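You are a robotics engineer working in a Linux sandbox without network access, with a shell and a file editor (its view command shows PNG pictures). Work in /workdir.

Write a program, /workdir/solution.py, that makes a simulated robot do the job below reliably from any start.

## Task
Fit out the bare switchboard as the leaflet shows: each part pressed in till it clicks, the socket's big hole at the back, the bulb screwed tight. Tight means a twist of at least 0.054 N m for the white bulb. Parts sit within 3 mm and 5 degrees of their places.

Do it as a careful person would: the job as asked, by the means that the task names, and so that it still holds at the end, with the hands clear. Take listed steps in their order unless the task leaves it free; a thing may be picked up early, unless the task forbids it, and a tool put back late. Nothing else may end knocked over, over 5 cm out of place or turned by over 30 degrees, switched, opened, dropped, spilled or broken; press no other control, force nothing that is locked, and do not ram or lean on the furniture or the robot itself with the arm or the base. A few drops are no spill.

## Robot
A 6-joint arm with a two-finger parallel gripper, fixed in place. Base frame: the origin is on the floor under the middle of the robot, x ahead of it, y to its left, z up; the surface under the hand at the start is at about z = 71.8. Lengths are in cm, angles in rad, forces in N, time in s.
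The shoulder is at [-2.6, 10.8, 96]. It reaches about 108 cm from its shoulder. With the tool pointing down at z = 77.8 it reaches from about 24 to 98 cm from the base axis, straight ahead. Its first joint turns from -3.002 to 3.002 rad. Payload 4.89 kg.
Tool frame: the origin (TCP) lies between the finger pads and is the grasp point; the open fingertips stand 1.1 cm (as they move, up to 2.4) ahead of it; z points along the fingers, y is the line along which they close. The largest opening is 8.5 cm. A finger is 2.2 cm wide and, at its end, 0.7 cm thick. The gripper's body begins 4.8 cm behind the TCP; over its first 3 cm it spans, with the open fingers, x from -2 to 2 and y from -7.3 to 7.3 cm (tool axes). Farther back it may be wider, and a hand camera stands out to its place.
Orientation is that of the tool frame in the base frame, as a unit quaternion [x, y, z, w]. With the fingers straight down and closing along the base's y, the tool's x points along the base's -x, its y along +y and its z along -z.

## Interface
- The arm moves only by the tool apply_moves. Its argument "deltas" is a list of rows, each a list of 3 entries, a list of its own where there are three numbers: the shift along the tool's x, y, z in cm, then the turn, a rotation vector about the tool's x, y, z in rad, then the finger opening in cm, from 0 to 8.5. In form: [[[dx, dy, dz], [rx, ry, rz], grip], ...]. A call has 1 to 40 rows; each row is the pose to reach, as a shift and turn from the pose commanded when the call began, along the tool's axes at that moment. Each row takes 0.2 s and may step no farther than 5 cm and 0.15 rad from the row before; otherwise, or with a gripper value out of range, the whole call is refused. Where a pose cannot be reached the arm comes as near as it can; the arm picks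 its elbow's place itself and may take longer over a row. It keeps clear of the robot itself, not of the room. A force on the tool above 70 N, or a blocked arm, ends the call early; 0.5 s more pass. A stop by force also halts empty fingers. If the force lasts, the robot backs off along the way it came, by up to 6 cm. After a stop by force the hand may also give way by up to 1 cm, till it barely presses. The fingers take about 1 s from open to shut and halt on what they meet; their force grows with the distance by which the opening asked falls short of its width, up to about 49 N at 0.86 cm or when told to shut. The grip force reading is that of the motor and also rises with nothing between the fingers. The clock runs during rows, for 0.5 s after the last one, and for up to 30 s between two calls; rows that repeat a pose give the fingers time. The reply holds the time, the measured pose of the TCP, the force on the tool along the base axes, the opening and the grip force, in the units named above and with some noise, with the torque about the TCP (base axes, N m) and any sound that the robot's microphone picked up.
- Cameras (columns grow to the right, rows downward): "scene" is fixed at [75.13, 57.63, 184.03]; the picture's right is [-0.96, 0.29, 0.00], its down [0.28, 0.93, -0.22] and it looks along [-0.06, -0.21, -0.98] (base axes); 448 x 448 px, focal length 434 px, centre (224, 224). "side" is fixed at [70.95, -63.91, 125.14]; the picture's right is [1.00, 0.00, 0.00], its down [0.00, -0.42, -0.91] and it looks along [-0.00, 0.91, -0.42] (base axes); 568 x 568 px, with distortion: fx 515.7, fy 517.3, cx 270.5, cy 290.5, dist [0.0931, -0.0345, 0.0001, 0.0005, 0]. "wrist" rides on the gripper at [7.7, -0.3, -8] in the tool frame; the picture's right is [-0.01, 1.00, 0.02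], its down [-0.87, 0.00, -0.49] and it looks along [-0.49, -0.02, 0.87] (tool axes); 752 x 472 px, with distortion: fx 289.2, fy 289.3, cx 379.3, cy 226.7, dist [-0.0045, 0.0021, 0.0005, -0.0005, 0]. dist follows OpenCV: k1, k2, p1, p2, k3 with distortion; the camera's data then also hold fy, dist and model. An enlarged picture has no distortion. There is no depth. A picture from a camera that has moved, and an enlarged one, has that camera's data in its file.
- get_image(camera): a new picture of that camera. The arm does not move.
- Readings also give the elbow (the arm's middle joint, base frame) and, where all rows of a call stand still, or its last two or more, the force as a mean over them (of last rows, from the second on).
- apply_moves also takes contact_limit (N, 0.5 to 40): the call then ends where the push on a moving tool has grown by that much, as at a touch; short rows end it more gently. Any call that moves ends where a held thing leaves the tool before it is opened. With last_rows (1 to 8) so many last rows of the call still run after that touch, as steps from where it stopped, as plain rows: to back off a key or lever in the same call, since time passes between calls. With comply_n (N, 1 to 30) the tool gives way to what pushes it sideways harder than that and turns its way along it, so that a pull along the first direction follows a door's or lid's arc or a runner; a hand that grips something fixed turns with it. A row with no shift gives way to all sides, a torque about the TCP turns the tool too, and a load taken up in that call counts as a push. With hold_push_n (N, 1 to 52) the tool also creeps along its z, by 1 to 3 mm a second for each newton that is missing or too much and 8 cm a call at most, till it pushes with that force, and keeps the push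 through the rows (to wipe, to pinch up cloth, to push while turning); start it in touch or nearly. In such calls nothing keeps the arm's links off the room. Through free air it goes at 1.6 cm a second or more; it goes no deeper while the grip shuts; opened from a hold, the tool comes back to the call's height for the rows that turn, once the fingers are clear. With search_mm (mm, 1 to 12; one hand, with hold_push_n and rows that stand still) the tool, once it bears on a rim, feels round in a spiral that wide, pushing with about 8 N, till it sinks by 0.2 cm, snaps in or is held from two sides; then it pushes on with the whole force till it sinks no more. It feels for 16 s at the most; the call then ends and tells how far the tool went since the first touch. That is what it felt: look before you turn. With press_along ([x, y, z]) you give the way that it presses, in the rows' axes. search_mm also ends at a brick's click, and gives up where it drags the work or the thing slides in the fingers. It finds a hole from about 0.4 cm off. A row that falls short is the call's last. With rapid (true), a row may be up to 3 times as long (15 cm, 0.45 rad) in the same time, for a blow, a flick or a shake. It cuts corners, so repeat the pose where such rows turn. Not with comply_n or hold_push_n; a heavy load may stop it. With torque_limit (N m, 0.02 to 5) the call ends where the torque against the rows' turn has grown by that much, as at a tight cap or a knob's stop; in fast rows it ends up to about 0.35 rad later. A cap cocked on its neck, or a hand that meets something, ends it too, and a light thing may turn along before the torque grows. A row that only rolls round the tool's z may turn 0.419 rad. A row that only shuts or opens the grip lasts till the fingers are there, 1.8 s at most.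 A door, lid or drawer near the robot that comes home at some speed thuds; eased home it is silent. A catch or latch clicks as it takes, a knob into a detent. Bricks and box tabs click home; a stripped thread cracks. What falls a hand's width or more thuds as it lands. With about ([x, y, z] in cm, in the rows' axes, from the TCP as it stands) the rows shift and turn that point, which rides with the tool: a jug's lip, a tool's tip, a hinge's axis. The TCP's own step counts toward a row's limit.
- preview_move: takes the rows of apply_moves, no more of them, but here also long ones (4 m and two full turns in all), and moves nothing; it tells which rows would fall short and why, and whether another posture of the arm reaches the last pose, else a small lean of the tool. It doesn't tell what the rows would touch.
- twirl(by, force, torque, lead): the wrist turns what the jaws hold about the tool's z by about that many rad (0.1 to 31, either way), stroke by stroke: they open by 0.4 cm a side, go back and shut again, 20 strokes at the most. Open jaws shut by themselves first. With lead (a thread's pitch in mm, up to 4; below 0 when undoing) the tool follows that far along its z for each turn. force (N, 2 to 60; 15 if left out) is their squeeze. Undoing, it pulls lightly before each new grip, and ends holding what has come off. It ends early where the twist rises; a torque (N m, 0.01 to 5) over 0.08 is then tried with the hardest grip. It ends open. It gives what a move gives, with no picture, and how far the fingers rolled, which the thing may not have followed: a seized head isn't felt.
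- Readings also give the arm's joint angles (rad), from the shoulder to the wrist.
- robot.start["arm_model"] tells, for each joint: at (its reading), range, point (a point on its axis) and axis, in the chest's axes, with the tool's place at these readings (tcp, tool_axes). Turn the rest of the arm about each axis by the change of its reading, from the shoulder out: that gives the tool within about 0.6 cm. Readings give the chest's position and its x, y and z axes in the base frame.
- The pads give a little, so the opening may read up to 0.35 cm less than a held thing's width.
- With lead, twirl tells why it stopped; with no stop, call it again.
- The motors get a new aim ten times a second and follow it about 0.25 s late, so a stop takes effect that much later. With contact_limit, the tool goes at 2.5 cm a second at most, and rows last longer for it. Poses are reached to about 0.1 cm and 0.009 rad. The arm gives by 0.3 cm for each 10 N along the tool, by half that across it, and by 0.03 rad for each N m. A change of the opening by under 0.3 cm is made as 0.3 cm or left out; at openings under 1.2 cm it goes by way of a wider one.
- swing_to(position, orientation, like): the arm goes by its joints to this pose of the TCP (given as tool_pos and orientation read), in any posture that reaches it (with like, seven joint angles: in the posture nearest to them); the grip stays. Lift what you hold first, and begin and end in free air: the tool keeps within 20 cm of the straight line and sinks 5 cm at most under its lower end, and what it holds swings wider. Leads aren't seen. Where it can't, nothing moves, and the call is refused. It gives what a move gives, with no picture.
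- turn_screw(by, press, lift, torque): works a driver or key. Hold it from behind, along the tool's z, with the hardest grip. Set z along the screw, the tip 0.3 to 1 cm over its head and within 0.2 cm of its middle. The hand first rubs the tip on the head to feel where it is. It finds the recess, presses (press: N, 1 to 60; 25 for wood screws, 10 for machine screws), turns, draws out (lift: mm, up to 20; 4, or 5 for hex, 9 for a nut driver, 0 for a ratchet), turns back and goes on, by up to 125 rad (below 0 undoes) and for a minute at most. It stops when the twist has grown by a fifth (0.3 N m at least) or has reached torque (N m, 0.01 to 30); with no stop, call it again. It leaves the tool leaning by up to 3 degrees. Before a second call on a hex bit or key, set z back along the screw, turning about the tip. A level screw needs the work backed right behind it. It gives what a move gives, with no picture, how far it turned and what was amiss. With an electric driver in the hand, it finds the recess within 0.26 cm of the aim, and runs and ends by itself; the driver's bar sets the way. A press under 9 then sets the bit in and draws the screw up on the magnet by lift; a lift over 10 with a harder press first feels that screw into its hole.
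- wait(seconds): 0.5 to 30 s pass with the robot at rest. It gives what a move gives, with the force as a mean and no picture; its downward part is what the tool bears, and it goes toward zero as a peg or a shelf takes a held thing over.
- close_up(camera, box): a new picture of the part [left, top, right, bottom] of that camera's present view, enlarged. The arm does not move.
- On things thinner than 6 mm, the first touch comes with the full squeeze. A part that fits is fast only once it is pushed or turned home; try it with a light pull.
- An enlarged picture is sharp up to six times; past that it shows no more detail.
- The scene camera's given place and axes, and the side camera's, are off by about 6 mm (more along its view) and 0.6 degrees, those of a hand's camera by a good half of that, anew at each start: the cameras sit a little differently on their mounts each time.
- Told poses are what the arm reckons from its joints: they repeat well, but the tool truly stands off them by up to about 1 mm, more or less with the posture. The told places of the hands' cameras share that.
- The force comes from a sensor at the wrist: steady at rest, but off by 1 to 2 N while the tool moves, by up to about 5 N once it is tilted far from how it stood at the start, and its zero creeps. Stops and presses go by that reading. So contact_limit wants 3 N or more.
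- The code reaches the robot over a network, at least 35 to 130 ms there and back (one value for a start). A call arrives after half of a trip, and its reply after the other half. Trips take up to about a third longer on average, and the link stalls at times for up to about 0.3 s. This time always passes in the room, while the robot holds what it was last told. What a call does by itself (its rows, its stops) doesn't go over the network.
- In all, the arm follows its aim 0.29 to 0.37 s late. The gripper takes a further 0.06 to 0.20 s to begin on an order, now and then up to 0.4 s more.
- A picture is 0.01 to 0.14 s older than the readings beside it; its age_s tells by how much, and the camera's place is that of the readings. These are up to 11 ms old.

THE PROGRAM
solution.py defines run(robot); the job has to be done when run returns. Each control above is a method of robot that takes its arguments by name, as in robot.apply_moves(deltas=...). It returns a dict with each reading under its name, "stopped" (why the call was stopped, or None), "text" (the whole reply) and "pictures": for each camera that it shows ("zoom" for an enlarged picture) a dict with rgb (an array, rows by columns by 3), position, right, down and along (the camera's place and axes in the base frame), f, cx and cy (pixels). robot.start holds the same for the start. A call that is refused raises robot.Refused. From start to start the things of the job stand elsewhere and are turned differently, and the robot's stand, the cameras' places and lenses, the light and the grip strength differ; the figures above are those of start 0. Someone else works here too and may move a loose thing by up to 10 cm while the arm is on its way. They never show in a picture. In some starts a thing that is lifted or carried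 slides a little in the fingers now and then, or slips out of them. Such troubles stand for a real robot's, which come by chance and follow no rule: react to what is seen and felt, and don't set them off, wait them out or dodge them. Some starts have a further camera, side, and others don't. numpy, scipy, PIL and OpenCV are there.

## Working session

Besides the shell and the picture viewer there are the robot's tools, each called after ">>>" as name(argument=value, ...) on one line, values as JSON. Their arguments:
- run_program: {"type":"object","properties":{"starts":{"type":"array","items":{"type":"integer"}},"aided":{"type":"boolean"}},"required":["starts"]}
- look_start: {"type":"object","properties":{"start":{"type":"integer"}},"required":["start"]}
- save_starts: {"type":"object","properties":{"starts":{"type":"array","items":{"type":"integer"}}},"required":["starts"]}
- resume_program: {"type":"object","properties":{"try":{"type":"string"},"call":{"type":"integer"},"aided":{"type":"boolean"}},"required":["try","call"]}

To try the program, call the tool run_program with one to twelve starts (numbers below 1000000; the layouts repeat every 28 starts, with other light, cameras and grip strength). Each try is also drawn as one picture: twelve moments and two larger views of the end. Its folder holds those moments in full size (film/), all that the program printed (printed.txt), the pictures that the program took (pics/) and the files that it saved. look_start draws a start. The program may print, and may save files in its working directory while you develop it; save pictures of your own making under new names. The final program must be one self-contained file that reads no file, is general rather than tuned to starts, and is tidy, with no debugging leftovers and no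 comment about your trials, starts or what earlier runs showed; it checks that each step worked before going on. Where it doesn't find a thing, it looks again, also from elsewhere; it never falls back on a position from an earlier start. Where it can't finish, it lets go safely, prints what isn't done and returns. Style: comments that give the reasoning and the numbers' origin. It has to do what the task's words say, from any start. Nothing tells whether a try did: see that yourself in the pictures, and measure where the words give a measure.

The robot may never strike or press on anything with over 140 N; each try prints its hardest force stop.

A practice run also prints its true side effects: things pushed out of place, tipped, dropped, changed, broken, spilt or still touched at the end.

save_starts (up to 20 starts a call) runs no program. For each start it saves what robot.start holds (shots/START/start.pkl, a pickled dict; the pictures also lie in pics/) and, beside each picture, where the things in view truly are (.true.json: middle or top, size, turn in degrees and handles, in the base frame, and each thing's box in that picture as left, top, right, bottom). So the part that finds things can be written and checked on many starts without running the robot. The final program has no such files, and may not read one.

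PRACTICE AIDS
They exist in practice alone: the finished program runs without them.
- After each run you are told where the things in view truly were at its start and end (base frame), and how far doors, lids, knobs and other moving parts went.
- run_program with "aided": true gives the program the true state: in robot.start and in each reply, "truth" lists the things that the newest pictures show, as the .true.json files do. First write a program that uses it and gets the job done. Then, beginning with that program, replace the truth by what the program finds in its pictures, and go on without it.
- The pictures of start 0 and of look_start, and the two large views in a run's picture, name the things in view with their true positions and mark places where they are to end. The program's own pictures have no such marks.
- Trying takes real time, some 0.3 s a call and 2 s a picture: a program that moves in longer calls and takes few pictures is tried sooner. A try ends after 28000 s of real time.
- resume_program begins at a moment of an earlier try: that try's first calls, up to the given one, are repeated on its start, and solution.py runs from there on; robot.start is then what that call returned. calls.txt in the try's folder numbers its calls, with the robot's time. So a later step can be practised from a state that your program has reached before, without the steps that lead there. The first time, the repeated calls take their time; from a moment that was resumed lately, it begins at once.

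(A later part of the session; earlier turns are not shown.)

```bash
cd /workdir && cat src/40_arm.py src/42_eyes.py src/45_ground.py src/60_plan.py
```

```text
# ------------------------------------------------------------------ the arm


class Arm:
    """Absolute moves on top of the robot's relative rows, and the kinematics of its elbow-up posture."""

    ROW_SHIFT, ROW_TURN = 4.5, 0.135  # a row may step 5 cm and 0.15 rad

    def __init__(self, robot):
        self.robot, self.state, self.opening = robot, robot.start, WIDE_OPEN
        self.aim, self.zero, self.clicks = self.pose, np.zeros(3), 0
        model = robot.start["arm_model"]
        point, axis = np.array(model["point"]), np.array(model["axis"])
        self.base = point[0] + robot.start["chest position"]
        self.limits = np.array(model["range"]) + [0.06, -0.06]
        self.limits[2] = 0  # the readings list a joint that this arm lacks
        self.upper, self.fore = (norm(np.cross(point[i + 1] - point[i], axis[1])) for i in (2, 3))
        self.aside = (point[5] - point[0]) @ axis[1]
        self.wrist = abs((point[6] - point[5]) @ axis[5])
        self.hand = (model["tcp"] - point[5]) @ axis[6]

    @property
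    def pose(self):
        return pose(Rotation.from_quat(self.state["orientation"]).as_matrix(), self.state["tool_pos"])

    @property
    def width(self):
        return self.state["grip_width"]

    @property
    def force(self):
        return np.array(self.state.get("mean force", self.state["contact_force"])) - self.zero

    def tare(self):
        """The force's zero creeps, and changes with the tool's tilt; call this at rest in free air."""
        self.zero = self.zero + self.force

    def joints(self, T, strict=True, least_bend=0.3):
        """The joint angles for a tool pose; None if it is out of reach, unless the nearest ones are asked for.
        An elbow bent by less than 0.3 rad gains under 1 cm of reach, and follows poorly."""
        wrist = T[:3, 3] - self.hand * T[:3, 2] - self.base
        pan = heading(wrist) - np.arcsin(min(1, self.aside / norm(wrist[:2])))
        out, side = np.array([np.cos(pan), np.sin(pan), 0]), np.array([-np.sin(pan), np.cos(pan), 0])
        link = unit(np.cross(T[:3, 2], side))
        far, up = (wrist - self.wrist * link) @ out, (wrist - self.wrist * link)[2]
        bend = np.arccos(np.clip((far ** 2 + up ** 2 - self.upper ** 2 - self.fore ** 2) / (2 * self.upper * self.fore), -1, 1))
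        lift = np.arctan2(far, up) - np.arctan2(self.fore * np.sin(bend), self.upper + self.fore * np.cos(bend))
        q = np.array([pan, lift, 0, bend, lift + bend + np.arctan2(link[2], link @ out),
                      np.arccos(np.clip(T[:3, 2] @ side, -1, 1)), np.arctan2(link @ T[:3, 1], -link @ T[:3, 0])])
        within = (q >= self.limits[:, 0]).all() and (q <= self.limits[:, 1]).all()
        # With the hand near the wrist's own axis, small turns of the tool need large ones of the joints.
        return q if not strict or (within and bend > least_bend and np.sin(q[5]) > 0.45) else None

    def orientation(self, q):
        out, side = np.array([np.cos(q[0]), np.sin(q[0]), 0]), np.array([-np.sin(q[0]), np.cos(q[0]), 0])
        rise = q[4] - q[1] - q[3]
        link = np.cos(rise) * out + np.sin(rise) * Z
        z = np.cross(side, link) * np.sin(q[5]) + side * np.cos(q[5])
        return np.column_stack([-link, np.cross(link, z), z]) @ turn(Z * q[6])

    def links(self, T):
        """Points along the axes of the wrist and the forearm, which are all within 6 cm of their axes."""
        q = self.joints(T, strict=False)
        out, side = np.array([np.cos(q[0]), np.sin(q[0]), 0]), np.array([-np.sin(q[0]), np.cos(q[0]), 0])
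        third = T[:3, 3] - self.hand * T[:3, 2]
        second = third - self.wrist * unit(np.cross(T[:3, 2], side))
        first = second - self.aside * side
        elbow = self.base + self.upper * (np.sin(q[1]) * out + np.cos(q[1]) * Z)
        return np.vstack([np.linspace(a, b, n) for a, b, n in ((third, second, 3), (second, first, 4), (first, elbow, 8))])

    def line(self, A, B, step=ROW_SHIFT):
        """Rows from A to B: the TCP goes straight, and the tool turns the way that its joints allow."""
        qa, qb = self.joints(A, strict=False), self.joints(B, strict=False)
        turns = [self.orientation(q) for q in np.linspace(qa, qb, 9)]
        angle = 8 * max(norm(turn_vector(a.T @ b)) for a, b in zip(turns, turns[1:]))
        n = int(max(norm(B[:3, 3] - A[:3, 3]) / step, angle / self.ROW_TURN)) + 1
        return [pose(self.orientation(qa + (qb - qa) * t), A[:3, 3] + (B - A)[:3, 3] * t) for t in np.arange(1, n) / n] + [B]

    def call(self, name, **arguments):
        self.state = getattr(self.robot, name)(**arguments)
        self.aim = self.pose
        sounds = " ".join(line for line in self.state["text"].splitlines() if line.startswith("heard"))
        self.clicks += "snap" in sounds or "click" in sounds
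        if sounds: note("   ", sounds, self.state["time"])  # DEV
        return self.state

    def follow(self, poses, **options):
        """Go through the poses. Returns why the robot stopped, or None."""
        for i in range(0, len(poses), 22):  # 22 rows turn by less than pi, so their rotation vectors stay smooth
            start, goal = self.aim, poses[i:i + 22][-1]
            steps = [inverse(start) @ T for T in poses[i:i + 22]]
            rows = [[T[:3, 3].round(4).tolist(), turn_vector(T).round(5).tolist(), self.opening] for T in steps]
            if self.call("apply_moves", deltas=rows, **options)["stopped"] or "hold_push_n" in options:
                break
            # Rows count from the pose last commanded, which is not told. Unloaded, the tool stays within a
            # millimetre of it, so the measured pose slowly corrects the one reckoned here.
            off = np.r_[turn_vector(self.pose @ inverse(goal)), (self.pose - goal)[:3, 3]]
            share = 0 if norm(self.force) > 4 else 1 if norm(off[3:]) > 0.25 or norm(off[:3]) > 0.025 else 0.2
            self.aim = shifted(turned(goal, share * off[:3], goal[:3, 3]), share * off[3:])
        return self.state["stopped"]

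    def move(self, T, step=ROW_SHIFT, **options):
        return self.follow(self.line(self.aim, T, step), **options)

    def stay(self, rows=2, **options):
        return self.follow([self.aim] * rows, **options)

    def jaws(self, opening):
        self.opening = float(np.clip(opening, 0, WIDE_OPEN))
        self.stay()

    def rise(self, height, step=2.0):
        """Go straight up; at full stretch, come a little nearer to the robot on the way."""
        inward = unit((self.base - self.aim[:3, 3]) * [1, 1, 0])
        goals = [shifted(self.aim, height * Z + back * inward) for back in (0, 0.3, 0.6, 1.2, 2.5)]
        return self.move(next((T for T in goals if self.joints(T, least_bend=0.15) is not None), goals[-1]), step)

    def push(self, force, relieve=False, **options):
        """Press straight down, whichever way the tool leans. Under that load the arm also bends sideways and
        jams the part; to relieve that, the tool gives way by the 0.15 mm that each newton across it stands for."""
        if tilt(self.aim) < np.pi - 0.05:
            options["press_along"] = (-self.aim[2, :3]).round(4).tolist()
        return self.follow([shifted(self.aim, relieve * self.force * [0.015, 0.015, 0])] * 5, hold_push_n=force, **options)

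    def ease(self):
        """Take the load off after a push: the arm is wound up by 1 cm for each 20 N."""
        for _ in range(5):
            if abs(self.force[2]) < 2.5:
                break
            self.follow([shifted(self.aim, Z * self.force[2] / 24)] * 3)
        self.aim = self.pose


# ------------------------------------------------------------------ the cameras


class Eyes:
    """Takes pictures as Views. mount is how the hand camera truly sits, against its told place."""

    def __init__(self, robot, arm):
        self.robot, self.arm, self.mount = robot, arm, np.eye(4)
        self.lens = robot.get_image(camera="wrist")["pictures"]["wrist"]
        self.bracket = inverse(arm.pose) @ camera_pose(self.lens)
        # The clear field lies between the picture's top edge and the fingertips; angles are from the tool's z.
        place, along = self.bracket[:3, 3], self.bracket[:3, 2]
        top = np.arctan2(-along[0], along[2]) - np.arctan(self.lens["cy"] / self.lens["f"])
        tips = np.arctan2(place[0] - PAD_WIDTH / 2, tip_reach(WIDE_OPEN) - place[2])
        self.field_middle, self.field_half = (tips + top) / 2, (tips - top) / 2

    def scene(self):
        return View(self.robot.get_image(camera="scene")["pictures"]["scene"])

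    def wide(self):
        return self.from_hand(self.robot.get_image(camera="wrist")["pictures"]["wrist"])

    def zoom(self, point, radius):
        """An enlarged picture that shows radius above and below the point, and 1.6 times that to the sides."""
        lens, local = self.lens, apply(inverse(self.arm.pose @ self.bracket @ self.mount), point)
        size, depth = np.array(lens["rgb"].shape[1::-1]), max(local[2], 3)
        half = size * np.clip(radius * lens["f"] / depth / size[1], 1 / 12, 1 / 2)
        middle = np.clip([lens["cx"], lens["cy"]] + lens["f"] * local[:2] / depth, half, size - half)
        corners = [int(edge) for edge in (*(middle - half), *(middle + half))]
        return self.from_hand(self.robot.close_up(camera="wrist", box=corners)["pictures"]["zoom"])

    def from_hand(self, picture):
        view = View(picture, self.mount)
        for low, high in hand_boxes(np.clip(self.arm.width, 0, WIDE_OPEN))[:12]:
            view.cover(apply(self.tool(view), grid(*zip(low - 0.08, high + 0.08))))
        return view

    def tool(self, view):
        """The tool's pose when a view was taken, finer than the rounded readings tell it."""
        return view.told @ inverse(self.bracket)

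    def vantage(self, point, distance, yaw, lean=0.0, side=0.0):
        """The tool pose that has a point in the clear field, side rad off its middle, with the tool leaning out."""
        R = turn(Z * yaw) @ DOWN @ turn(-Y * lean)
        sight = unit(np.array([-np.tan(self.field_middle), np.tan(side), 1]))
        return pose(R, point - R @ (sight * distance + self.bracket[:3, 3]))


# ------------------------------------------------------------------ what is in the way


class Ground:
    """The height of everything on the table, as a map. What is clear of it can also be reached from above."""

    CELL, HALF = 0.15, 480

    def __init__(self, middle, solids, known):
        """solids are the corners of convex things; known are points round the part of the counter that was seen."""
        self.origin = middle[:2] - self.HALF * self.CELL
        outside = np.ones((2 * self.HALF,) * 2, np.uint8)
        cv2.fillConvexPoly(outside, cv2.convexHull(self.cells(known, clip=False).astype(np.int32)), 0)
        # Behind the work stand jars and a stove, which are not mapped: the ground there is taken to rise steeply.
        beyond = cv2.distanceTransform(outside, cv2.DIST_L2, 3) * self.CELL
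        self.exact = (middle[2] + np.clip(2.5 * (beyond - 3), 0, 12.5)).astype(np.float32)
        for corners in solids:
            self.add(corners)
        self.tight = cv2.dilate(self.exact, np.ones((3, 3)))  # grown sideways by 1.5 mm
        self.wide = cv2.dilate(self.exact, cv2.getStructuringElement(cv2.MORPH_ELLIPSE, (11, 11)))  # by 7.5 mm
        self.roomy = cv2.dilate(self.wide, np.ones((19, 19)))  # by over 2 cm, as fast moves cut corners

    def cells(self, points, clip=True):
        cells = np.rint((points[..., :2] - self.origin) / self.CELL).astype(int)
        return np.clip(cells, 0, 2 * self.HALF - 1) if clip else cells

    def add(self, corners):
        planes = np.unique(ConvexHull(corners).equations.round(5), axis=0)
        (x0, y0), (x1, y1) = self.cells(corners).min(0), self.cells(corners).max(0) + 1
        flat = np.dstack(np.meshgrid(np.arange(x0, x1), np.arange(y0, y1))) * self.CELL + self.origin
        up = planes[:, 2] >= 0
        bound = -(flat @ planes[:, :2].T + planes[:, 3]) / np.where(up, np.maximum(planes[:, 2], 1e-7), planes[:, 2])
        top, bottom = bound[..., up].min(2), bound[..., ~up].max(2)
        window = self.exact[y0:y1, x0:x1]
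        window[...] = np.where(top >= bottom, np.maximum(window, top), window)

    def level(self, points):
        return points[..., 2] - self.gaps(points, self.exact)

    def gaps(self, points, heights):
        cells = self.cells(points)
        return points[..., 2] - heights[cells[..., 1], cells[..., 0]]

    def hand_gap(self, T, opening):
        """How far the hand could sink before it comes too near to something; the fingers may come nearer."""
        fingers, rest = hand_points(round(opening, 1))
        return min(self.gaps(apply(T, fingers), self.tight).min() - 0.1, self.gaps(apply(T, rest), self.wide).min() - 0.35)

    def arm_gap(self, links):
        skin = links[:, None] + 6 * unit(grid((-1, 0, 1), (-1, 0, 1), (-1, 0)))
        return self.gaps(skin, self.wide).min()


# ------------------------------------------------------------------ choosing grasps


Grasp = collections.namedtuple("Grasp", "pose width cost")  # the tool's pose in the part's frame
Target = collections.namedtuple("Target", "pose cost slack")  # a pose for the part; how far short of it will do
Plan = collections.namedtuple("Plan", "cost frame grasp opening target")  # frame: the part's pose that the grasp is for


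@functools.lru_cache(None)
def grasps(name, scale):
    """All ways to grip a part: each pair of faces, pitched about the closing axis, at many places on the pads.
    A grasp costs less the more of the faces it covers."""
    kind, shape, found = KINDS[name], part_shape(name, scale), []
    for rank, (axis, width, middle, size) in enumerate(kind["grips"]):
        width, y = width * scale, Y if axis is None else axis
        up = X if y is Z else Z
        square = np.column_stack([np.cross(up, y), y, -up])
        face = grid(np.linspace(-0.5, 0.5, 21), [0], np.linspace(-0.5, 0.5, 21)) * [size[0], 0, size[1]] * scale
        hand = np.vstack(hand_points(round(width + 0.2, 1)))
        hand = hand[norm(hand, axis=1) < 8]
        for pitch, aside, depth in grid(np.radians(range(-180, 180, 6)), (0, 0.4, -0.4, 0.7, -0.7), (-0.3, 0, 0.2, 0.3, 0.4, 0.6, 0.8, 1.1)):
            pads = face @ turn(Y * pitch) + [aside, 0, -depth]  # the faces, from the middle of the fingertips
            inside = np.minimum(PAD_WIDTH / 2 - abs(pads[:, 0]), -pads[:, 2])
            if inside.max() < 0.45:
                continue
            held = face[inside > 0]
            cost = (1 - min(1, norm(np.ptp(held, axis=0) * [0.4, 0, 1]) / 1.4) + 0.6 * abs(held[:, 0].mean())
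                    + 2 * max(0, 0.95 - inside.max()) + 0.3 * abs(aside) + 0.15 * rank)
            for flip in (0,) if axis is None else (0, np.pi):
                T = pose(square @ turn(Z * flip) @ turn(Y * pitch), middle * scale) @ pose(place=(-aside, 0, depth - tip_reach(width)))
                if shape.distance(apply(T, hand)).min() > 0.03:
                    found.append(Grasp(T, width, cost))
    return found


@functools.lru_cache(None)
def flanks(name):
    """The part's axes that point up when it lies still on a side: the middle of its bulk is then over a face."""
    shape = part_shape(name, 1.0)
    hulls = [ConvexHull(corners) for corners in shape.solids]
    middle = np.average([(hull.min_bound + hull.max_bound) / 2 for hull in hulls], 0, [hull.volume for hull in hulls])
    planes = np.unique(ConvexHull(shape.corners).equations.round(4), axis=0)
    depths = -planes @ np.r_[middle, 1]
    ups = []
    for i in np.argsort(depths):
        down = planes[i, :3]
        feet = middle + depths[i] * down + np.outer((-0.06, 0.06), unit(Z - down[2] * down))
        if abs(down[2]) < 0.6 and (feet @ planes[:, :3].T + planes[:, 3]).max() < 0.002:
            ways = [-down] if KINDS[name]["folds"] else [side * norm(down[:2]) * X - down[2] * Z for side in (1, -1)]
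            ups += [way for way in ways if all(way @ up < 0.8 for up in ups)]
    return ups


def frames(part):
    """The part's pose; for a round part, that turned about its axis in steps from where its y is level."""
    if part.kind["folds"]:
        return [part.pose]
    z = part.pose[:3, 2]
    y = unit(np.cross(z, Z if abs(z[2]) < 0.99 else X))
    R = np.column_stack([np.cross(y, z), y, z])
    return [pose(R @ turn(Z * spin), part.pose[:3, 3]) for spin in np.radians(range(0, 360, 15))]


def lean(T):
    """How far a tool pose is from pointing straight down."""
    return np.arccos(np.clip(-T[..., 2, 2], -1, 1))


class Planner:
    """Weighs grasps and targets against the arm's reach and the things in the way."""

    MOST_LEAN = 1.4

    def __init__(self, arm, ground, margin=0.0):
        self.arm, self.ground, self.margin = arm, ground, margin

    def strain(self, T):
        """The cost of a posture; infinite unless the arm can also come down to it from 4 cm above."""
        q = self.arm.joints(T)
        if q is None or self.arm.joints(shifted(T, 4 * Z), least_bend=0.2) is None or self.ground.arm_gap(self.arm.links(T)) < 0:
            return np.inf
        return 0.08 * q[6] ** 2 + 8 * max(0, abs(q[6]) - 2.75) + 2 * max(0, 0.5 - q[3])

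    def pick(self, T, width):
        """(cost, opening) for gripping with the tool at T: the wider the fingers can open, the better."""
        if self.ground.hand_gap(T, width) >= self.margin:
            for cost, more in ((0, 1.6), (0.25, 1.0), (1.0, 0.5)):
                if all(self.ground.hand_gap(T, width + share * more) >= self.margin for share in (1, 0.5)):
                    return cost + self.strain(T), width + max(0.4, 0.75 * more)
        return np.inf, None

    def place(self, hold, width, targets, lean_cost, worst=np.inf):
        """The (cost, target) that suits best for a part gripped with the tool at hold in its frame."""
        best = worst, None
        tools = np.array([target.pose for target in targets]) @ hold
        least = np.where(lean(tools) < self.MOST_LEAN, [target.cost for target in targets] + lean_cost * lean(tools), np.inf)
        for i in np.argsort(least):
            if least[i] >= best[0]:
                break
            short = -min(self.ground.hand_gap(tools[i], width + more) for more in (0, 0.7))
            if short <= targets[i].slack:
                cost = least[i] + self.strain(tools[i]) + (0.9 + short if short > 0 else 0)
                best = min(best, (cost, targets[i]), key=lambda item: item[0])
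        return best if best[1] else (np.inf, None)

    def plans(self, part, poses, targets, lean_cost, worst, within=0.0):
        """For each of these poses of the part, the best Plan to bring it to one of the targets; but only those
        within so much of the cheapest. The likeliest grasps are weighed first, so that most need not be."""
        options, best, placings = grasps(part.name, part.scale), {}, {}
        fingers = np.array([grasp.pose[:3, 2] for grasp in options])
        leans = np.arccos(np.clip(-np.array(poses)[:, 2, :3] @ fingers.T, -1, 1))
        first = np.where(leans < self.MOST_LEAN, [grasp.cost for grasp in options] + leans * (0.5 + leans), np.inf)
        leans = np.arccos(np.clip(-fingers @ np.array([target.pose[2, :3] for target in targets]).T, -1, 1))
        then = np.where(leans < self.MOST_LEAN, [target.cost for target in targets] + lean_cost * leans, np.inf).min(1)
        pairs = np.argwhere(first + then < worst)
        for k, i in pairs[np.argsort((first + then)[tuple(pairs.T)])]:
            grasp, bound = options[i], min(worst, best[k].cost if k in best else worst) - first[k, i] - 0.05
            if then[i] < bound:
                cost, opening = self.pick(poses[k] @ grasp.pose, grasp.width)
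                if cost + then[i] < bound and i not in placings:
                    then[i], placings[i] = self.place(grasp.pose, grasp.width, targets, lean_cost, worst - first[k, i])
                if cost + then[i] < bound:
                    best[k] = Plan(first[k, i] + cost + then[i], poses[k], grasp, opening, placings[i])
                    worst = min(worst, best[k].cost + within)
        return sorted((plan for plan in best.values() if plan.cost <= worst), key=lambda plan: plan.cost)

    def plan(self, part, targets, lean_cost, worst=12.0):
        """The best Plan to bring a part from where it is to one of the targets, or None."""
        return next(iter(self.plans(part, frames(part), targets, lean_cost, worst)), None) if targets else None
```

```bash
cd /workdir && cat src/50_bench.py
```

```text
# ------------------------------------------------------------------ the workplace


class Trouble(Exception):
    """A step did not work as planned."""


class Lost(Trouble):
    """A thing was sought everywhere, in vain."""


class Bench:
    """What is known of the workplace, how it is found out, and how to get about in it."""

    def __init__(self, robot):
        self.arm = Arm(robot)
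        self.eyes = Eyes(robot, self.arm)
        self.table, self.scale = ROUGH_TABLE, 1.0
        self.board = self.tray = self.leaflet = None
        self.loose, self.clutter = [], []  # Parts lying about; places of things that are no parts, such as eggshells
        self.fitted = []  # Parts, posed in the board's frame
        self.held = None  # a Part, posed in the tool frame

    # ---- the map

    def on_board(self, place):
        return apply(self.board, np.multiply(place, self.scale))

    def bearing(self, point):
        return heading(point - self.arm.base)

    def inward(self, point):
        return unit((self.arm.base - point) * [1, 1, 0])

    def board_solids(self):
        return [self.on_board(corners) for _, corners in BOARD_SOLIDS] + [
            apply(self.board @ part.pose, corners) for part in self.fitted for corners in part.shape.solids]

    def tray_solids(self):
        return [] if self.tray is None else [apply(self.tray, corners * self.scale) for _, corners in TRAY_SOLIDS]

    def ground(self, without=None, with_board=True):
        solids = self.leaflet + self.tray_solids() + (self.board_solids() if with_board else [])
        solids += [rod(1.6, -1.8, 1.3, n=8) + place for place in self.clutter]
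        solids += [apply(part.pose, corners) for part in self.loose if part is not without for corners in part.shape.solids]
        known = [circle(45, 0) + self.arm.base, self.on_board(oblong(34, 22, 0))] + self.tray_solids()
        known += [circle(5, 0) + part.middle for part in self.loose]
        middle = self.board[:3, 3] + 20 * self.inward(self.board[:3, 3])
        return Ground(np.r_[middle[:2], self.table], solids, np.vstack(known))

    # ---- getting about

    def room(self, ground, T, heights=None):
        """The height to spare under the hand, its load and the arm; by default with a wide berth to the sides."""
        points = np.vstack(hand_points(round(float(np.clip(self.arm.width, 0, WIDE_OPEN)), 1)))[::3]
        if self.held:
            points = np.vstack([points, apply(self.held.pose, self.held.shape.corners)])
        heights = ground.roomy if heights is None else heights
        return min(ground.gaps(apply(T, points), heights).min(), ground.arm_gap(self.arm.links(T)))

    def route(self, goal):
        """Rows to the goal: straight if that is clear, else up, across and down, as low as will do."""
        arm, ground, start = self.arm, self.ground(), self.arm.aim

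        def clear(rows):
            return all(arm.joints(T, least_bend=0.15) is not None and self.room(ground, T) > 1.5 for T in rows)

        def passable(T):
            return arm.joints(T, least_bend=0.15) is not None and self.room(ground, T, ground.tight) > 0

        rows = arm.line(start, goal)
        if clear([start] + rows):
            return rows
        for lift, back in sorted(itertools.product((0, 2, 4, 7, 11, 16, 24), (0, 2, 6, 14, 25)), key=sum):
            level = max(start[2, 3], goal[2, 3]) + lift
            a, b = (shifted(T, Z * (level - T[2, 3]) + back * self.inward(T[:3, 3])) for T in (start, goal))
            up, across, down = arm.line(start, a, 2.5), arm.line(a, b), arm.line(b, goal, 2)
            if clear([a] + across) and all(passable(T) for T in up + down[:-1]):
                return up + across + down
        raise Trouble("no clear way there")

    def travel(self, goal):
        stopped = self.arm.follow(self.route(goal) + [goal] * 2)
        if stopped:
            raise Trouble(f"stopped on the way: {stopped}")
        self.arm.tare()

    def go_to_any(self, poses):
        ground = self.ground()
        for T in poses:
            if self.arm.joints(T) is not None and self.room(ground, T) > 2:
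                return self.travel(T)
        raise Trouble("no place to look from")

    def look(self, point, radius, side=0.0, yaw=0.0):
        """Move to where the point is in clear view, and take its picture."""
        distance = max(20, radius / np.tan(self.eyes.field_half))
        self.go_to_any(self.eyes.vantage(point, distance + more, self.bearing(point) + yaw, lean, side)
                       for more in (0, 6, 14) for lean in (0.1, 0.25, 0.4, 0.6))
        return self.zoom(point, radius)

    def zoom(self, point, radius):
        view = self.eyes.zoom(point, radius)
        for corners in self.held.shape.solids if self.held else ():
            view.cover(apply(self.eyes.tool(view) @ self.held.pose, rounded(corners, 0.08)))
        return view

    # ---- finding the large things

    def look_round(self):
        """Find the board and the leaflet from afar, measure board and camera from near, then find the tray."""
        start = self.arm.pose[:3, 3]
        for swing in (0, 0.5, -0.6):  # the arm may hide the board from the scene camera
            if swing:
                self.stand_back(self.bearing(start) + swing)
            scene = self.eyes.scene()
            share, self.board, self.scale = find_board(scene, scene.on_level(scene.centre, self.table + BOARD_HEIGHT), 50, SIZES)
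            if share > 0.62:
                break
        front, leaflet = self.locate_leaflet()
        for _ in range(4):
            if self.calibrate():
                break
        else:
            raise Trouble("the switchboard was not found")
        front.pose = front.told @ self.eyes.mount
        self.place_leaflet(front, leaflet, 6)
        self.locate_tray()

    def stand_back(self, bearing):
        """Look out over the counter from its front edge, higher than anything on it."""
        R = turn(Z * bearing)
        goal = pose(R @ DOWN @ turn(-Y * 0.55), np.r_[(self.arm.base + 52 * R[:, 0])[:2], self.table + 35])
        self.arm.follow(self.arm.line(self.arm.aim, goal) + [goal])

    def beside_board(self, swing):
        """The point on the table that lies so many rad round the robot from the board."""
        return self.arm.base + turn(Z * swing) @ (np.r_[self.board[:2, 3], self.table] - self.arm.base)

    def locate_leaflet(self):
        """The leaflet is the one tall thing near the work. Returns a view of it, and its place."""
        for swing in (-0.4, 0.4, -0.7, -0.15):
            self.stand_back(self.bearing(self.beside_board(swing)))
            view = self.eyes.wide()
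            place = self.place_leaflet(view, self.beside_board(swing), 30)
            if place is not None:
                return view, place
        raise Trouble("the leaflet was not found")

    def place_leaflet(self, view, near, radius):
        share, T, scale = find_leaflet([view], np.r_[near[:2], self.table], radius)
        note("leaflet", share, T[:3, 3], heading(T[:, 0]), scale)
        if share < 0.52:
            return None
        self.leaflet = [apply(T, corners * scale) for corners in (LEAFLET_BULK, LEAFLET_FOOT)]
        return T[:3, 3]

    def calibrate(self):
        """Measure the board's pose and size and the camera's mount from five views with the wrist turned
        different ways. False if they disagree, as when the board was moved meanwhile."""
        self.eyes.mount = np.eye(4)
        views, found = [self.look(self.board[:3, 3], 16)], []
        share, board, scale = find_board(views[0], np.r_[self.board[:2, 3], self.table + BOARD_HEIGHT], 16, SIZES)
        note("board", share, board[:3, 3], scale)
        if share < 0.5:
            return False
        # One view can't tell size from distance, so the table's rough height settles both for now.
        eye = views[0].eye
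        farther = (eye[2] - self.table) / (eye[2] - board[2, 3] + BOARD_HEIGHT * scale)
        middle, scale = eye + (board[:3, 3] - eye) * farther, round(scale * farther, 3)
        self.board, self.scale = levelled(pose(board[:3, :3], middle)), scale
        for yaw in (None, 0.3, 1.9, -1.3, -2.6):
            if yaw is not None:
                self.go_to_any(self.eyes.vantage(middle + back * self.inward(middle), distance, self.bearing(middle) + yaw)
                               for distance in (19, 24, 30) for back in (0, 3, 6, 9, 13, 18))
                views.append(self.eyes.zoom(middle, 12))
            T = fit_pose(board_shape(scale), self.board, views[-1:], (1.5, 1, 0.6, 0.3, 0.15), slack=(0.02, 0.02, 0.1, 2, 2, 1))
            found.append(Edges(board_shape(scale), T, views[-1], 0.2))

        def unpack(x):
            return shifted(turned(self.board, Z * x[0], middle), x[1:4]), pose(turn(x[4:7]), x[7:10]), 1 + x[10]

        def misfit(x, spread):
            T, mount, growth = unpack(x)
            errors = np.concatenate([e.errors(T, e.view.told @ mount, growth) for e in found]) / spread
            weights = np.concatenate([20 * e.strength * e.length / max(100, e.length.sum()) for e in found])
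            # The mount is told to be off by about 0.35 cm and 0.007 rad.
            return np.r_[np.sign(errors) * np.sqrt(weights * np.log1p(errors ** 2)), x[4:7] / 0.007, x[7:10] / 0.35]

        x = np.zeros(11)
        for spread in (0.5, 0.1, 0.02):
            x = least_squares(misfit, x, args=(spread,)).x
        board, mount, growth = unpack(x)
        agreed = [(abs(e.errors(board, e.view.told @ mount, growth)) < 0.1) @ e.length / max(40, e.length.sum()) for e in found]
        note("calibration", x, np.array(agreed))
        if min(agreed) < 0.5:
            return False
        self.board, self.scale = board, round(scale * growth, 4)
        self.table = board[2, 3] - BOARD_HEIGHT * self.scale
        # With the tool always down, the views can't tell the camera's height on it from the board's: a touch can.
        error = self.feel_board()
        note("touch", error)
        if abs(error) > 1.3:
            return False
        self.board, self.table = shifted(board, Z * error), self.table + error
        self.eyes.mount = shifted(mount, -error * self.eyes.bracket[2, :3])
        return edge_share(board_shape(self.scale), self.board, [self.look(middle, 10)], 0.1) > 0.6

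    def feel_board(self):
        """How much higher than thought the board's top is, felt with shut fingers between its rows of holes."""
        arm, spot = self.arm, self.on_board((-1, -0.5, 0))
        yaw = self.bearing(spot) + wrap(2 * (heading(self.board[:, 0]) - self.bearing(spot) - np.pi / 2)) / 2
        arm.opening = 0.0
        leans = [turn(Z * yaw) @ DOWN @ turn(-Y * lean) for lean in (0, 0.15, 0.3, 0.5)]
        self.go_to_any(pose(R, spot + height * Z - tip_reach(0) * R[:, 2]) for height in (3, 5) for R in leans)
        arm.stay(3)
        arm.move(shifted(arm.aim, Z * (spot[2] + 1.2 + tip_reach(0) - arm.aim[2, 3])), 0.5, contact_limit=4)
        arm.move(shifted(arm.aim, -2.8 * Z), 0.15, contact_limit=4)
        tips = apply(arm.pose, oblong(PAD_WIDTH, 1, tip_reach(0)))[:, 2].min()
        arm.move(shifted(arm.pose, 5 * Z + self.inward(spot)), 2)
        arm.jaws(WIDE_OPEN)
        return tips - spot[2]

    def locate_tray(self):
        """Seek the tray on either side of the board, and confirm it in a view of its own."""
        for swing in (0.4, -0.4, 0.7, 0.0):
            tray = pose(place=self.beside_board(swing) + 6 * self.inward(self.beside_board(swing)))
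            for shown, radius in ((20, 24), (15, 8)):
                view = self.look(tray[:3, 3], shown)
                view.cover(self.on_board(box(26.6, 16.6, -3.6, 0)))
                share, tray = find_tray(view, np.r_[tray[:2, 3], self.table], radius, self.scale)
                note("tray", share, tray[:3, 3], heading(tray[:, 0]))
            if share > 0.5:
                self.tray = levelled(tray, self.table)
                return
        raise Trouble("the tray with the parts was not found")

    def check_board(self, *views):
        """Whether the views show the board still about where it was. If so, its pose is brought up to date."""
        share, seen = fit_board(views, self.board, self.scale, self.fitted, (0.6, 0.3, 0.15, 0.08), ON_TABLE)
        note("    board", share, (seen - self.board)[:3, 3])
        if share > 0.55:
            self.board = levelled(seen, self.board[2, 3])
        return share > 0.55

    def require_board(self):
        if not self.check_board(self.zoom(self.arm.pose[:3, 3], 15)):
            raise Trouble("the switchboard is no longer where it was")

    def locate_board(self):
        """Make sure of the board's place from above; someone may have moved it."""
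        for shown, side in ((13, 0), (13, 0.3), (20, -0.3), (13, 0), (13, 0.3)):
            view = self.look(self.board[:3, 3], shown, side)
            if self.check_board(view):
                return
            share, seen, _ = find_board(view, self.board[:3, 3], shown + 3, [self.scale], self.fitted)
            note("    board sought", share, seen[:3, 3])
            if share > 0.45:
                self.board = levelled(seen, self.board[2, 3])
        raise Trouble("the switchboard was not found again")

    # ---- finding the parts

    def wanted(self):
        return [name for name, _ in STEPS[len(self.fitted):]]

    def inspect(self, point, radius, lost=None):
        """Look at a spot from the left and the right, and bring the map of it up to date. Returns the parts seen."""
        views = [self.look(point, radius, side) for side in (0.35, -0.35)]
        support = Ground(np.r_[point[:2], self.table], self.tray_solids() + self.board_solids(), circle(200, 0))
        sockets = np.vstack([apply(self.tray, RACK_HOLES * self.scale), self.on_board([seat for _, seat in STEPS])])
        others = [(board_shape(self.scale), self.board), (Shape(TRAY_SOLIDS, (), self.scale, 3), shifted(self.tray, -0.1 * Z))]
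        others += [(part.shape, self.board @ part.pose) for part in self.fitted]
        spotter = Spotter(views, support, sockets, others, self.scale)

        def covered(place):
            return norm((place - point)[:2]) < 1.6 * radius - 1 and spotter.shows(place, 2.5)

        kept = [part for part in self.loose if not covered(part.middle)]
        known = kept + [part.at(self.board @ part.pose) for part in self.fitted]
        spotter.others += obstacles(kept)
        found, strange = spotter.parts(sorted(set(self.wanted())), point, 1.6 * radius,
                                       [part for part in self.loose if covered(part.middle)], known, lost)
        self.loose = found + [part for part in kept if all(other.distance(part.middle) > 0 for other in found)]
        self.clutter = strange + [place for place in self.clutter if not covered(place)
                                  and all(part.distance(place) > 1 for part in found)]
        note("    seen", [(p.name, round(float(p.score), 2), round(np.degrees(tilt(p.pose)))) for p in found], len(strange))
        return found

    def search(self, middle, enough, lost=None, spots=14):
        """Inspect spots ever farther round middle, till enough is found. The spots overlap by a part's size."""
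        inward = self.inward(middle)
        offsets = grid((0, 1, -1, 2, -2), (0, 1, -1, 2, -2)) @ [19 * np.cross(Z, inward), 12 * inward]
        for offset in sorted(offsets, key=norm)[:spots]:
            spot = np.r_[(middle + offset)[:2], self.table + 2]
            if not enough() and 40 < norm((spot - self.arm.base)[:2]) < 108:
                self.inspect(spot, 11, lost)

    def survey(self):
        def all_seen():
            seen = [part.name for part in self.loose]
            return all(seen.count(name) >= self.wanted().count(name) for name in self.wanted())
        self.search(self.tray[:3, 3], all_seen, spots=9)

    def find(self, name, last_seen):
        """A part of this name, freshly measured from near. If it is not where it was, seek it round there."""
        def candidates(parts):
            return sorted((part for part in parts if part.name == name), key=lambda part: norm(part.middle - last_seen))

        for sweep in range(4):
            for _ in range(3):
                for part in candidates(self.loose)[:1]:
                    seen = candidates(self.inspect(part.middle, 7))
                    if seen and norm(seen[0].middle - part.middle) < 6:
                        return seen[0]
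                    self.loose, last_seen = [other for other in self.loose if other is not part], part.middle
            if sweep < 3:
                print(f"Looking for the {name}.")
                self.locate_board()
                if sweep:
                    self.locate_tray()
                    self.loose = []
                self.search((last_seen, self.tray[:3, 3], self.board[:3, 3])[sweep], lambda: candidates(self.loose), name)
        raise Lost(f"the {name} is nowhere to be seen")
```

```bash
cd /workdir && sed -n 1,250p src/70_job.py
```

```text
# ------------------------------------------------------------------ the job


class Job(Bench):
    """The handling of the parts."""

    PUSHES = (20, 30, 40, 52)  # push fits take 5 to 45 N; the push is raised only till the click
    TWIST = 0.075  # N m: well over the 0.054 asked for, and under the 0.08 from which twirl grips its hardest
    THREAD = 0.45  # how far over its seat the bulb meets the thread
    SEAT_LEAN, REST_LEAN = 3.5, 1.0  # cost for each rad that the tool leans when it fits a part, or sets it down

    def __init__(self, robot):
        super().__init__(robot)
        self.held_width, self.last_seen = 0.0, None
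        self.slid = np.zeros(3)  # how far the robot itself has moved the board

    # ---- where parts go

    def seats(self, part):
        """The Targets at which the part looks the same in its seat. Pushed 6 mm in, it stays there by itself."""
        turns = part.kind["folds"] or 24
        home = self.board @ pose(place=np.multiply(STEPS[len(self.fitted)][1], self.scale))
        slack = 0 if part.name == "bulb" else part.kind["depth"] * self.scale - 0.6
        return [Target(home @ pose(turn(Z * 2 * np.pi * i / turns)), 0, slack) for i in range(turns)]

    def nearest_seat(self, part):
        seat = min((target.pose for target in self.seats(part)), key=lambda T: norm(T[:3, 0] - part.pose[:3, 0]))
        if part.kind["folds"] == 0:
            return pose(turn_onto(part.pose[:3, 2], Z) @ part.pose[:3, :3], seat[:3, 3])
        return seat

    def free_spots(self, part, ground):
        """The freest places on the tray and its rack. A hand that leans far has more room beside an edge,
        but what can roll is kept away from the edges."""
        spots = apply(self.tray, grid(np.arange(-14, 14.1, 1), np.arange(-9.8, 10, 0.7), [0]) * self.scale)
        spots[:, 2] = ground.level(spots)
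        spots = spots[spots[:, 2] < self.table + 1.8 * self.scale]
        gaps = ground.gaps(spots[:, None, None] + [circle(radius, 0) for radius in np.arange(0, 6.1, 0.5)], ground.exact)
        free, flat = (np.cumprod(good.all(2), 1).sum(1) * 0.5 - 0.5 for good in (gaps > -0.1, abs(gaps) < 0.1))
        worth = (free + (2 * gaps[:, 8].clip(0).mean(1) if part.kind["folds"] else 0.7 * np.minimum(flat, 4))
                 - 0.1 * np.maximum(0, norm((spots - self.arm.base)[:, :2], axis=1) - 62))
        chosen = []
        for i in np.argsort(-worth):
            if flat[i] >= 1 and free[i] > 0.8 * part.shape.radius and all(norm(spots[i] - spot) > 5 for spot, _ in chosen):
                chosen.append((spots[i], 0.2 * (worth.max() - worth[i])))
        return chosen[:6]

    def rests(self, part, ground, ups, slack=0.15):
        """Targets on the tray with one of these axes up. A lying part had best have its foot away from the robot."""
        targets = []
        for (spot, cost), up, yaw in itertools.product(self.free_spots(part, ground), ups, np.radians(range(0, 360, 15))):
            R = self.tray[:3, :3] @ turn(Z * yaw) @ turn_onto(up, Z)
            T = pose(R, spot - np.r_[(R @ part.shape.middle)[:2], (part.shape.corners @ R[2]).min()])
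            corners = apply(T, part.shape.corners)
            feet = corners[corners[:, 2] < spot[2] + 0.05]
            if ground.gaps(feet[:, None] + circle(0.4, 0, n=4), ground.exact).max() < 0.2:
                targets.append(Target(T, 0.8 + cost + (0 if up is Z else 5 + 2 * R[:, 2] @ -self.inward(spot)), slack))
        if not targets:
            raise Trouble("there is no free spot on the tray")
        return targets

    # ---- gripping and letting go

    def holding(self):
        return self.held and abs(self.arm.width - self.held_width) < 0.45 and self.arm.state["grasp_force"] > 4

    def require_hold(self):
        if not self.holding():
            raise Trouble(f"the {self.held.name} is not, or no longer, rightly in the fingers")

    def pick(self, part, plan):
        arm, grasp, part.pose = self.arm, plan.grasp, plan.frame
        arm.opening = WIDE_OPEN
        self.travel(shifted(part.pose @ grasp.pose, 4 * Z))
        # Someone may have moved it while the arm was on its way.
        others = obstacles(other for other in self.loose if other is not part) + [(board_shape(self.scale), self.board)]
        seen = part.refit([self.zoom(part.middle, 4.5)], (0.3, 0.15, 0.1), others, slack=(0.01, 0.01, 0.03, 0.15, 0.15, 0.02))
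        note("    last look", seen.score, seen.middle - part.middle)
        if seen.score < 0.35:
            raise Trouble(f"the {part.name} is no longer where it was")
        T = seen.pose @ grasp.pose
        arm.opening = plan.opening
        arm.follow([shifted(T, 4 * Z)] * 3)
        if arm.move(T, 0.5, contact_limit=5) and arm.pose[2, 3] - T[2, 3] > 0.2:
            raise Trouble(f"the hand met something over the {part.name}")
        # The glass gets a light grip of about 20 N; all else the hardest, so that it doesn't slide when pressed in.
        arm.jaws(grasp.width - 0.35 if part.name == "bulb" else 0)
        self.held, self.held_width = seen.at(inverse(arm.pose) @ seen.pose), grasp.width
        self.held.pose = pose(grasp.pose[:3, :3].T, inverse(grasp.pose)[:3, 3] + (inverse(arm.pose) @ T)[:3, 3] * [1, 0, 1])
        note("    grip", grasp.width, arm.width, arm.state["grasp_force"], arm.force)
        if not self.holding():
            self.held = None
            arm.jaws(plan.opening)
            raise Trouble(f"the fingers did not close on the {part.name} as they should")
        self.loose.remove(part)
        arm.rise(1.6, 0.5)
        arm.rise(2.4, 1.0)
        self.require_hold()

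    def measure_held(self):
        """See how the part sits in the fingers. It can slide along the pads and turn about the closing axis."""
        self.require_hold()
        held = self.held
        view = self.eyes.zoom(apply(self.arm.pose, held.middle), held.shape.radius + 0.8)
        tool = self.eyes.tool(view)

        def fit(slack, x=0.0, z=0.0, pitch=0.0):
            guess = tool @ shifted(turned(held.pose, Y * pitch, 1.6 * Z), (x, 0, z))
            T = fit_pose(held.shape, guess, [view], (0.4, 0.25, 0.15, 0.08, 0.05), slack=slack, axes=tool[:3, :3])
            part = held.at(inverse(tool) @ T)
            # Of fits that the edges bear out equally, the one that asks for the least sliding is the likeliest.
            part.score = (edge_share(held.shape, T, [view], 0.05, least=1.5 * held.shape.radius)
                          - 0.1 * norm(part.middle - held.middle) - 0.3 * norm(turn_vector(part.pose @ inverse(held.pose))))
            return part

        # One view hardly tells pitch and distance, so these are kept as they were unless the part has plainly slid.
        best = fit(slack=(0.01, 0.01, 0.02, 0.08, 0.1, 0.06))
        first = best.score  # DEV
        if best.score < 0.6 or norm((best.middle - held.middle)[::2]) > 0.13:
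            loose = (0.01, 0.05, 0.02, 0.4, 0.1, 0.4)
            slid = ranked([fit(loose, *start) for start in grid((-0.6, 0, 0.6), (-0.6, 0, 0.6), (-0.3, 0, 0.3))])[0]
            best = slid if slid.score > best.score + (0.1 if best.score < 0.6 else -0.02) else best
        note("    held", first, best.score, best.middle - held.middle, np.degrees(turn_vector(best.pose @ inverse(held.pose))).round(1))
        if best.score > 0.3:
            self.held = best

    def let_go(self):
        """Open just enough, and rise. The part is noted as lying where the hand left it."""
        arm, part = self.arm, self.held.at(self.arm.pose @ self.held.pose)
        arm.ease()
        arm.jaws(arm.width + 0.7)
        self.held, self.last_seen = None, part.middle
        self.loose.append(part)
        arm.rise(2, 0.7)
        arm.rise(3)
        return part

    def set_down(self):
        """Put the held part on the tray, upright if this grip allows, so that it can be gripped anew."""
        self.measure_held()
        ground, hold = self.ground(), inverse(self.held.pose)
        for ups, slack in (([Z] * (self.held.name != "bulb") + flanks(self.held.name), 0.15), ([-hold[:3, 2]], 2.0)):
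            _, target = Planner(self.arm, ground).place(hold, self.held_width, self.rests(self.held, ground, ups, slack), self.REST_LEAN)
            if target:
                break
        else:
            raise Trouble(f"there is no way to set the {self.held.name} down")
        self.travel(shifted(target.pose @ hold, 4 * Z))
        self.measure_held()
        self.arm.move(shifted(target.pose @ inverse(self.held.pose), 0.6 * Z), 0.5, contact_limit=5)
        if not self.arm.state["stopped"]:
            self.arm.move(shifted(self.arm.aim, -1.4 * Z), 0.12, contact_limit=3.5)
        note("    set down", (inverse(target.pose) @ self.arm.pose @ self.held.pose)[:3, 3], np.degrees(tilt(target.pose)), np.degrees(lean(self.arm.pose)))
        self.let_go()

    # ---- fitting

    def push_home(self, height):
        """Push ever harder till the click. height() tells how far the part still stands over its seat."""
        clicks = self.arm.clicks
        for force in self.PUSHES:
            self.arm.push(force, relieve=True)
            note("    push", force, height(), self.arm.force, self.arm.state["stopped"])
            if self.arm.clicks > clicks or self.held and height() < -0.15:  # home, or sliding in the fingers
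                break
        self.arm.ease()

    def insert(self):
        """Bring the held part into its seat, and press it home if the fingers have room to follow it."""
        arm, name, depth = self.arm, self.held.name, self.held.kind["depth"] * self.scale
        self.measure_held()
        ground = self.ground()
        _, target = Planner(arm, ground).place(inverse(self.held.pose), self.held_width, self.seats(self.held), self.SEAT_LEAN)
        if target is None:
            return self.set_down()
        seat = inverse(self.board) @ target.pose
        self.travel(shifted(target.pose @ inverse(self.held.pose), 4 * Z))

        def aim():
            """Part and board are measured from one posture, so the errors of the arm and the mount cancel."""
            self.measure_held()
            self.require_board()
            return self.board @ seat @ inverse(self.held.pose)

        def height():
            return arm.pose[2, 3] - home[2, 3]

        for _ in range(3):
            home = aim()
            if arm.move(shifted(home, (depth + 0.3) * Z), 0.5, contact_limit=5):
                raise Trouble(f"the {name} met something on its way to the seat")
            arm.stay()
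            arm.tare()
            arm.move(shifted(home, (arm.aim - arm.pose)[:3, 3] * [0.5, 0.5, 0]), 0.2, contact_limit=5)
            self.require_hold()
            note("    touch", height(), (arm.pose - home)[:2, 3], np.degrees(lean(home)))
            if height() > depth - 0.3:  # on the rim, or only binding: a plain push tells which
                arm.push(9)
                note("    light push", height())
            if height() > depth - 0.3:
                arm.push(10, search_mm=3)
                note("    search", height(), (arm.pose - home)[:2, 3], arm.state["stopped"])
            if height() < depth - 0.3:
                break
            arm.ease()
            arm.rise(1.5, 0.7)
            arm.stay()
        else:
            raise Trouble(f"the {name} does not enter its seat")
        short = -ground.hand_gap(home, self.held_width)
        if name == "bulb":
            if height() > self.THREAD + 0.25:
                arm.push(6)
        elif short < 0.1:
            self.push_home(height)
        else:
            arm.push(12)
        return self.let_go()

    def over_seat(self, part, z, opening, axis=None, leans=(0,), sweep=(0,)):
        """Go over a part that stands in its seat. Returns the tool pose with the fingertips at z of the seated part."""
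        planner, seat = Planner(self.arm, self.ground(part)), self.nearest_seat(part)
        yaws = np.radians(range(0, 360, 15)) if axis is None else heading(axis) + np.array([-0.5, 0.5]) * np.pi
        tools = [seat @ pose(turn(Z * yaw) @ DOWN @ turn(Y * angle), z * Z) @ pose(place=-tip_reach(opening) * Z)
                 for yaw in yaws for angle in leans]

        def cost(T):
            blocked = sum(planner.ground.hand_gap(T @ pose(turn(Z * roll)), opening) < 0 for roll in sweep)
            return planner.strain(T) + 3 * lean(T) + 10 * blocked

        T = min(tools, key=cost)
        if cost(T) >= 10 * (len(sweep) // 2 + 1):
            raise Trouble(f"the hand can't get at the {part.name} in its seat")
        on_board = inverse(self.board) @ T
        self.arm.opening = opening
        self.travel(shifted(T, 4 * Z))
        self.arm.stay()
        self.require_board()
        return self.board @ on_board

    def press(self, part):
        """Press a part that stands in its seat home with the fingertips."""
        arm, (axis, opening, z) = self.arm, part.kind["press"]
        home = self.over_seat(part, z * self.scale, opening * self.scale, axis, leans=(0, 0.15, -0.15))
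        arm.move(shifted(home, 2 * Z), 0.5, contact_limit=5)
        arm.move(home, 0.25, contact_limit=5)
        self.push_home(lambda: arm.pose[2, 3] - home[2, 3])
        arm.rise(4)
        arm.jaws(5)
```

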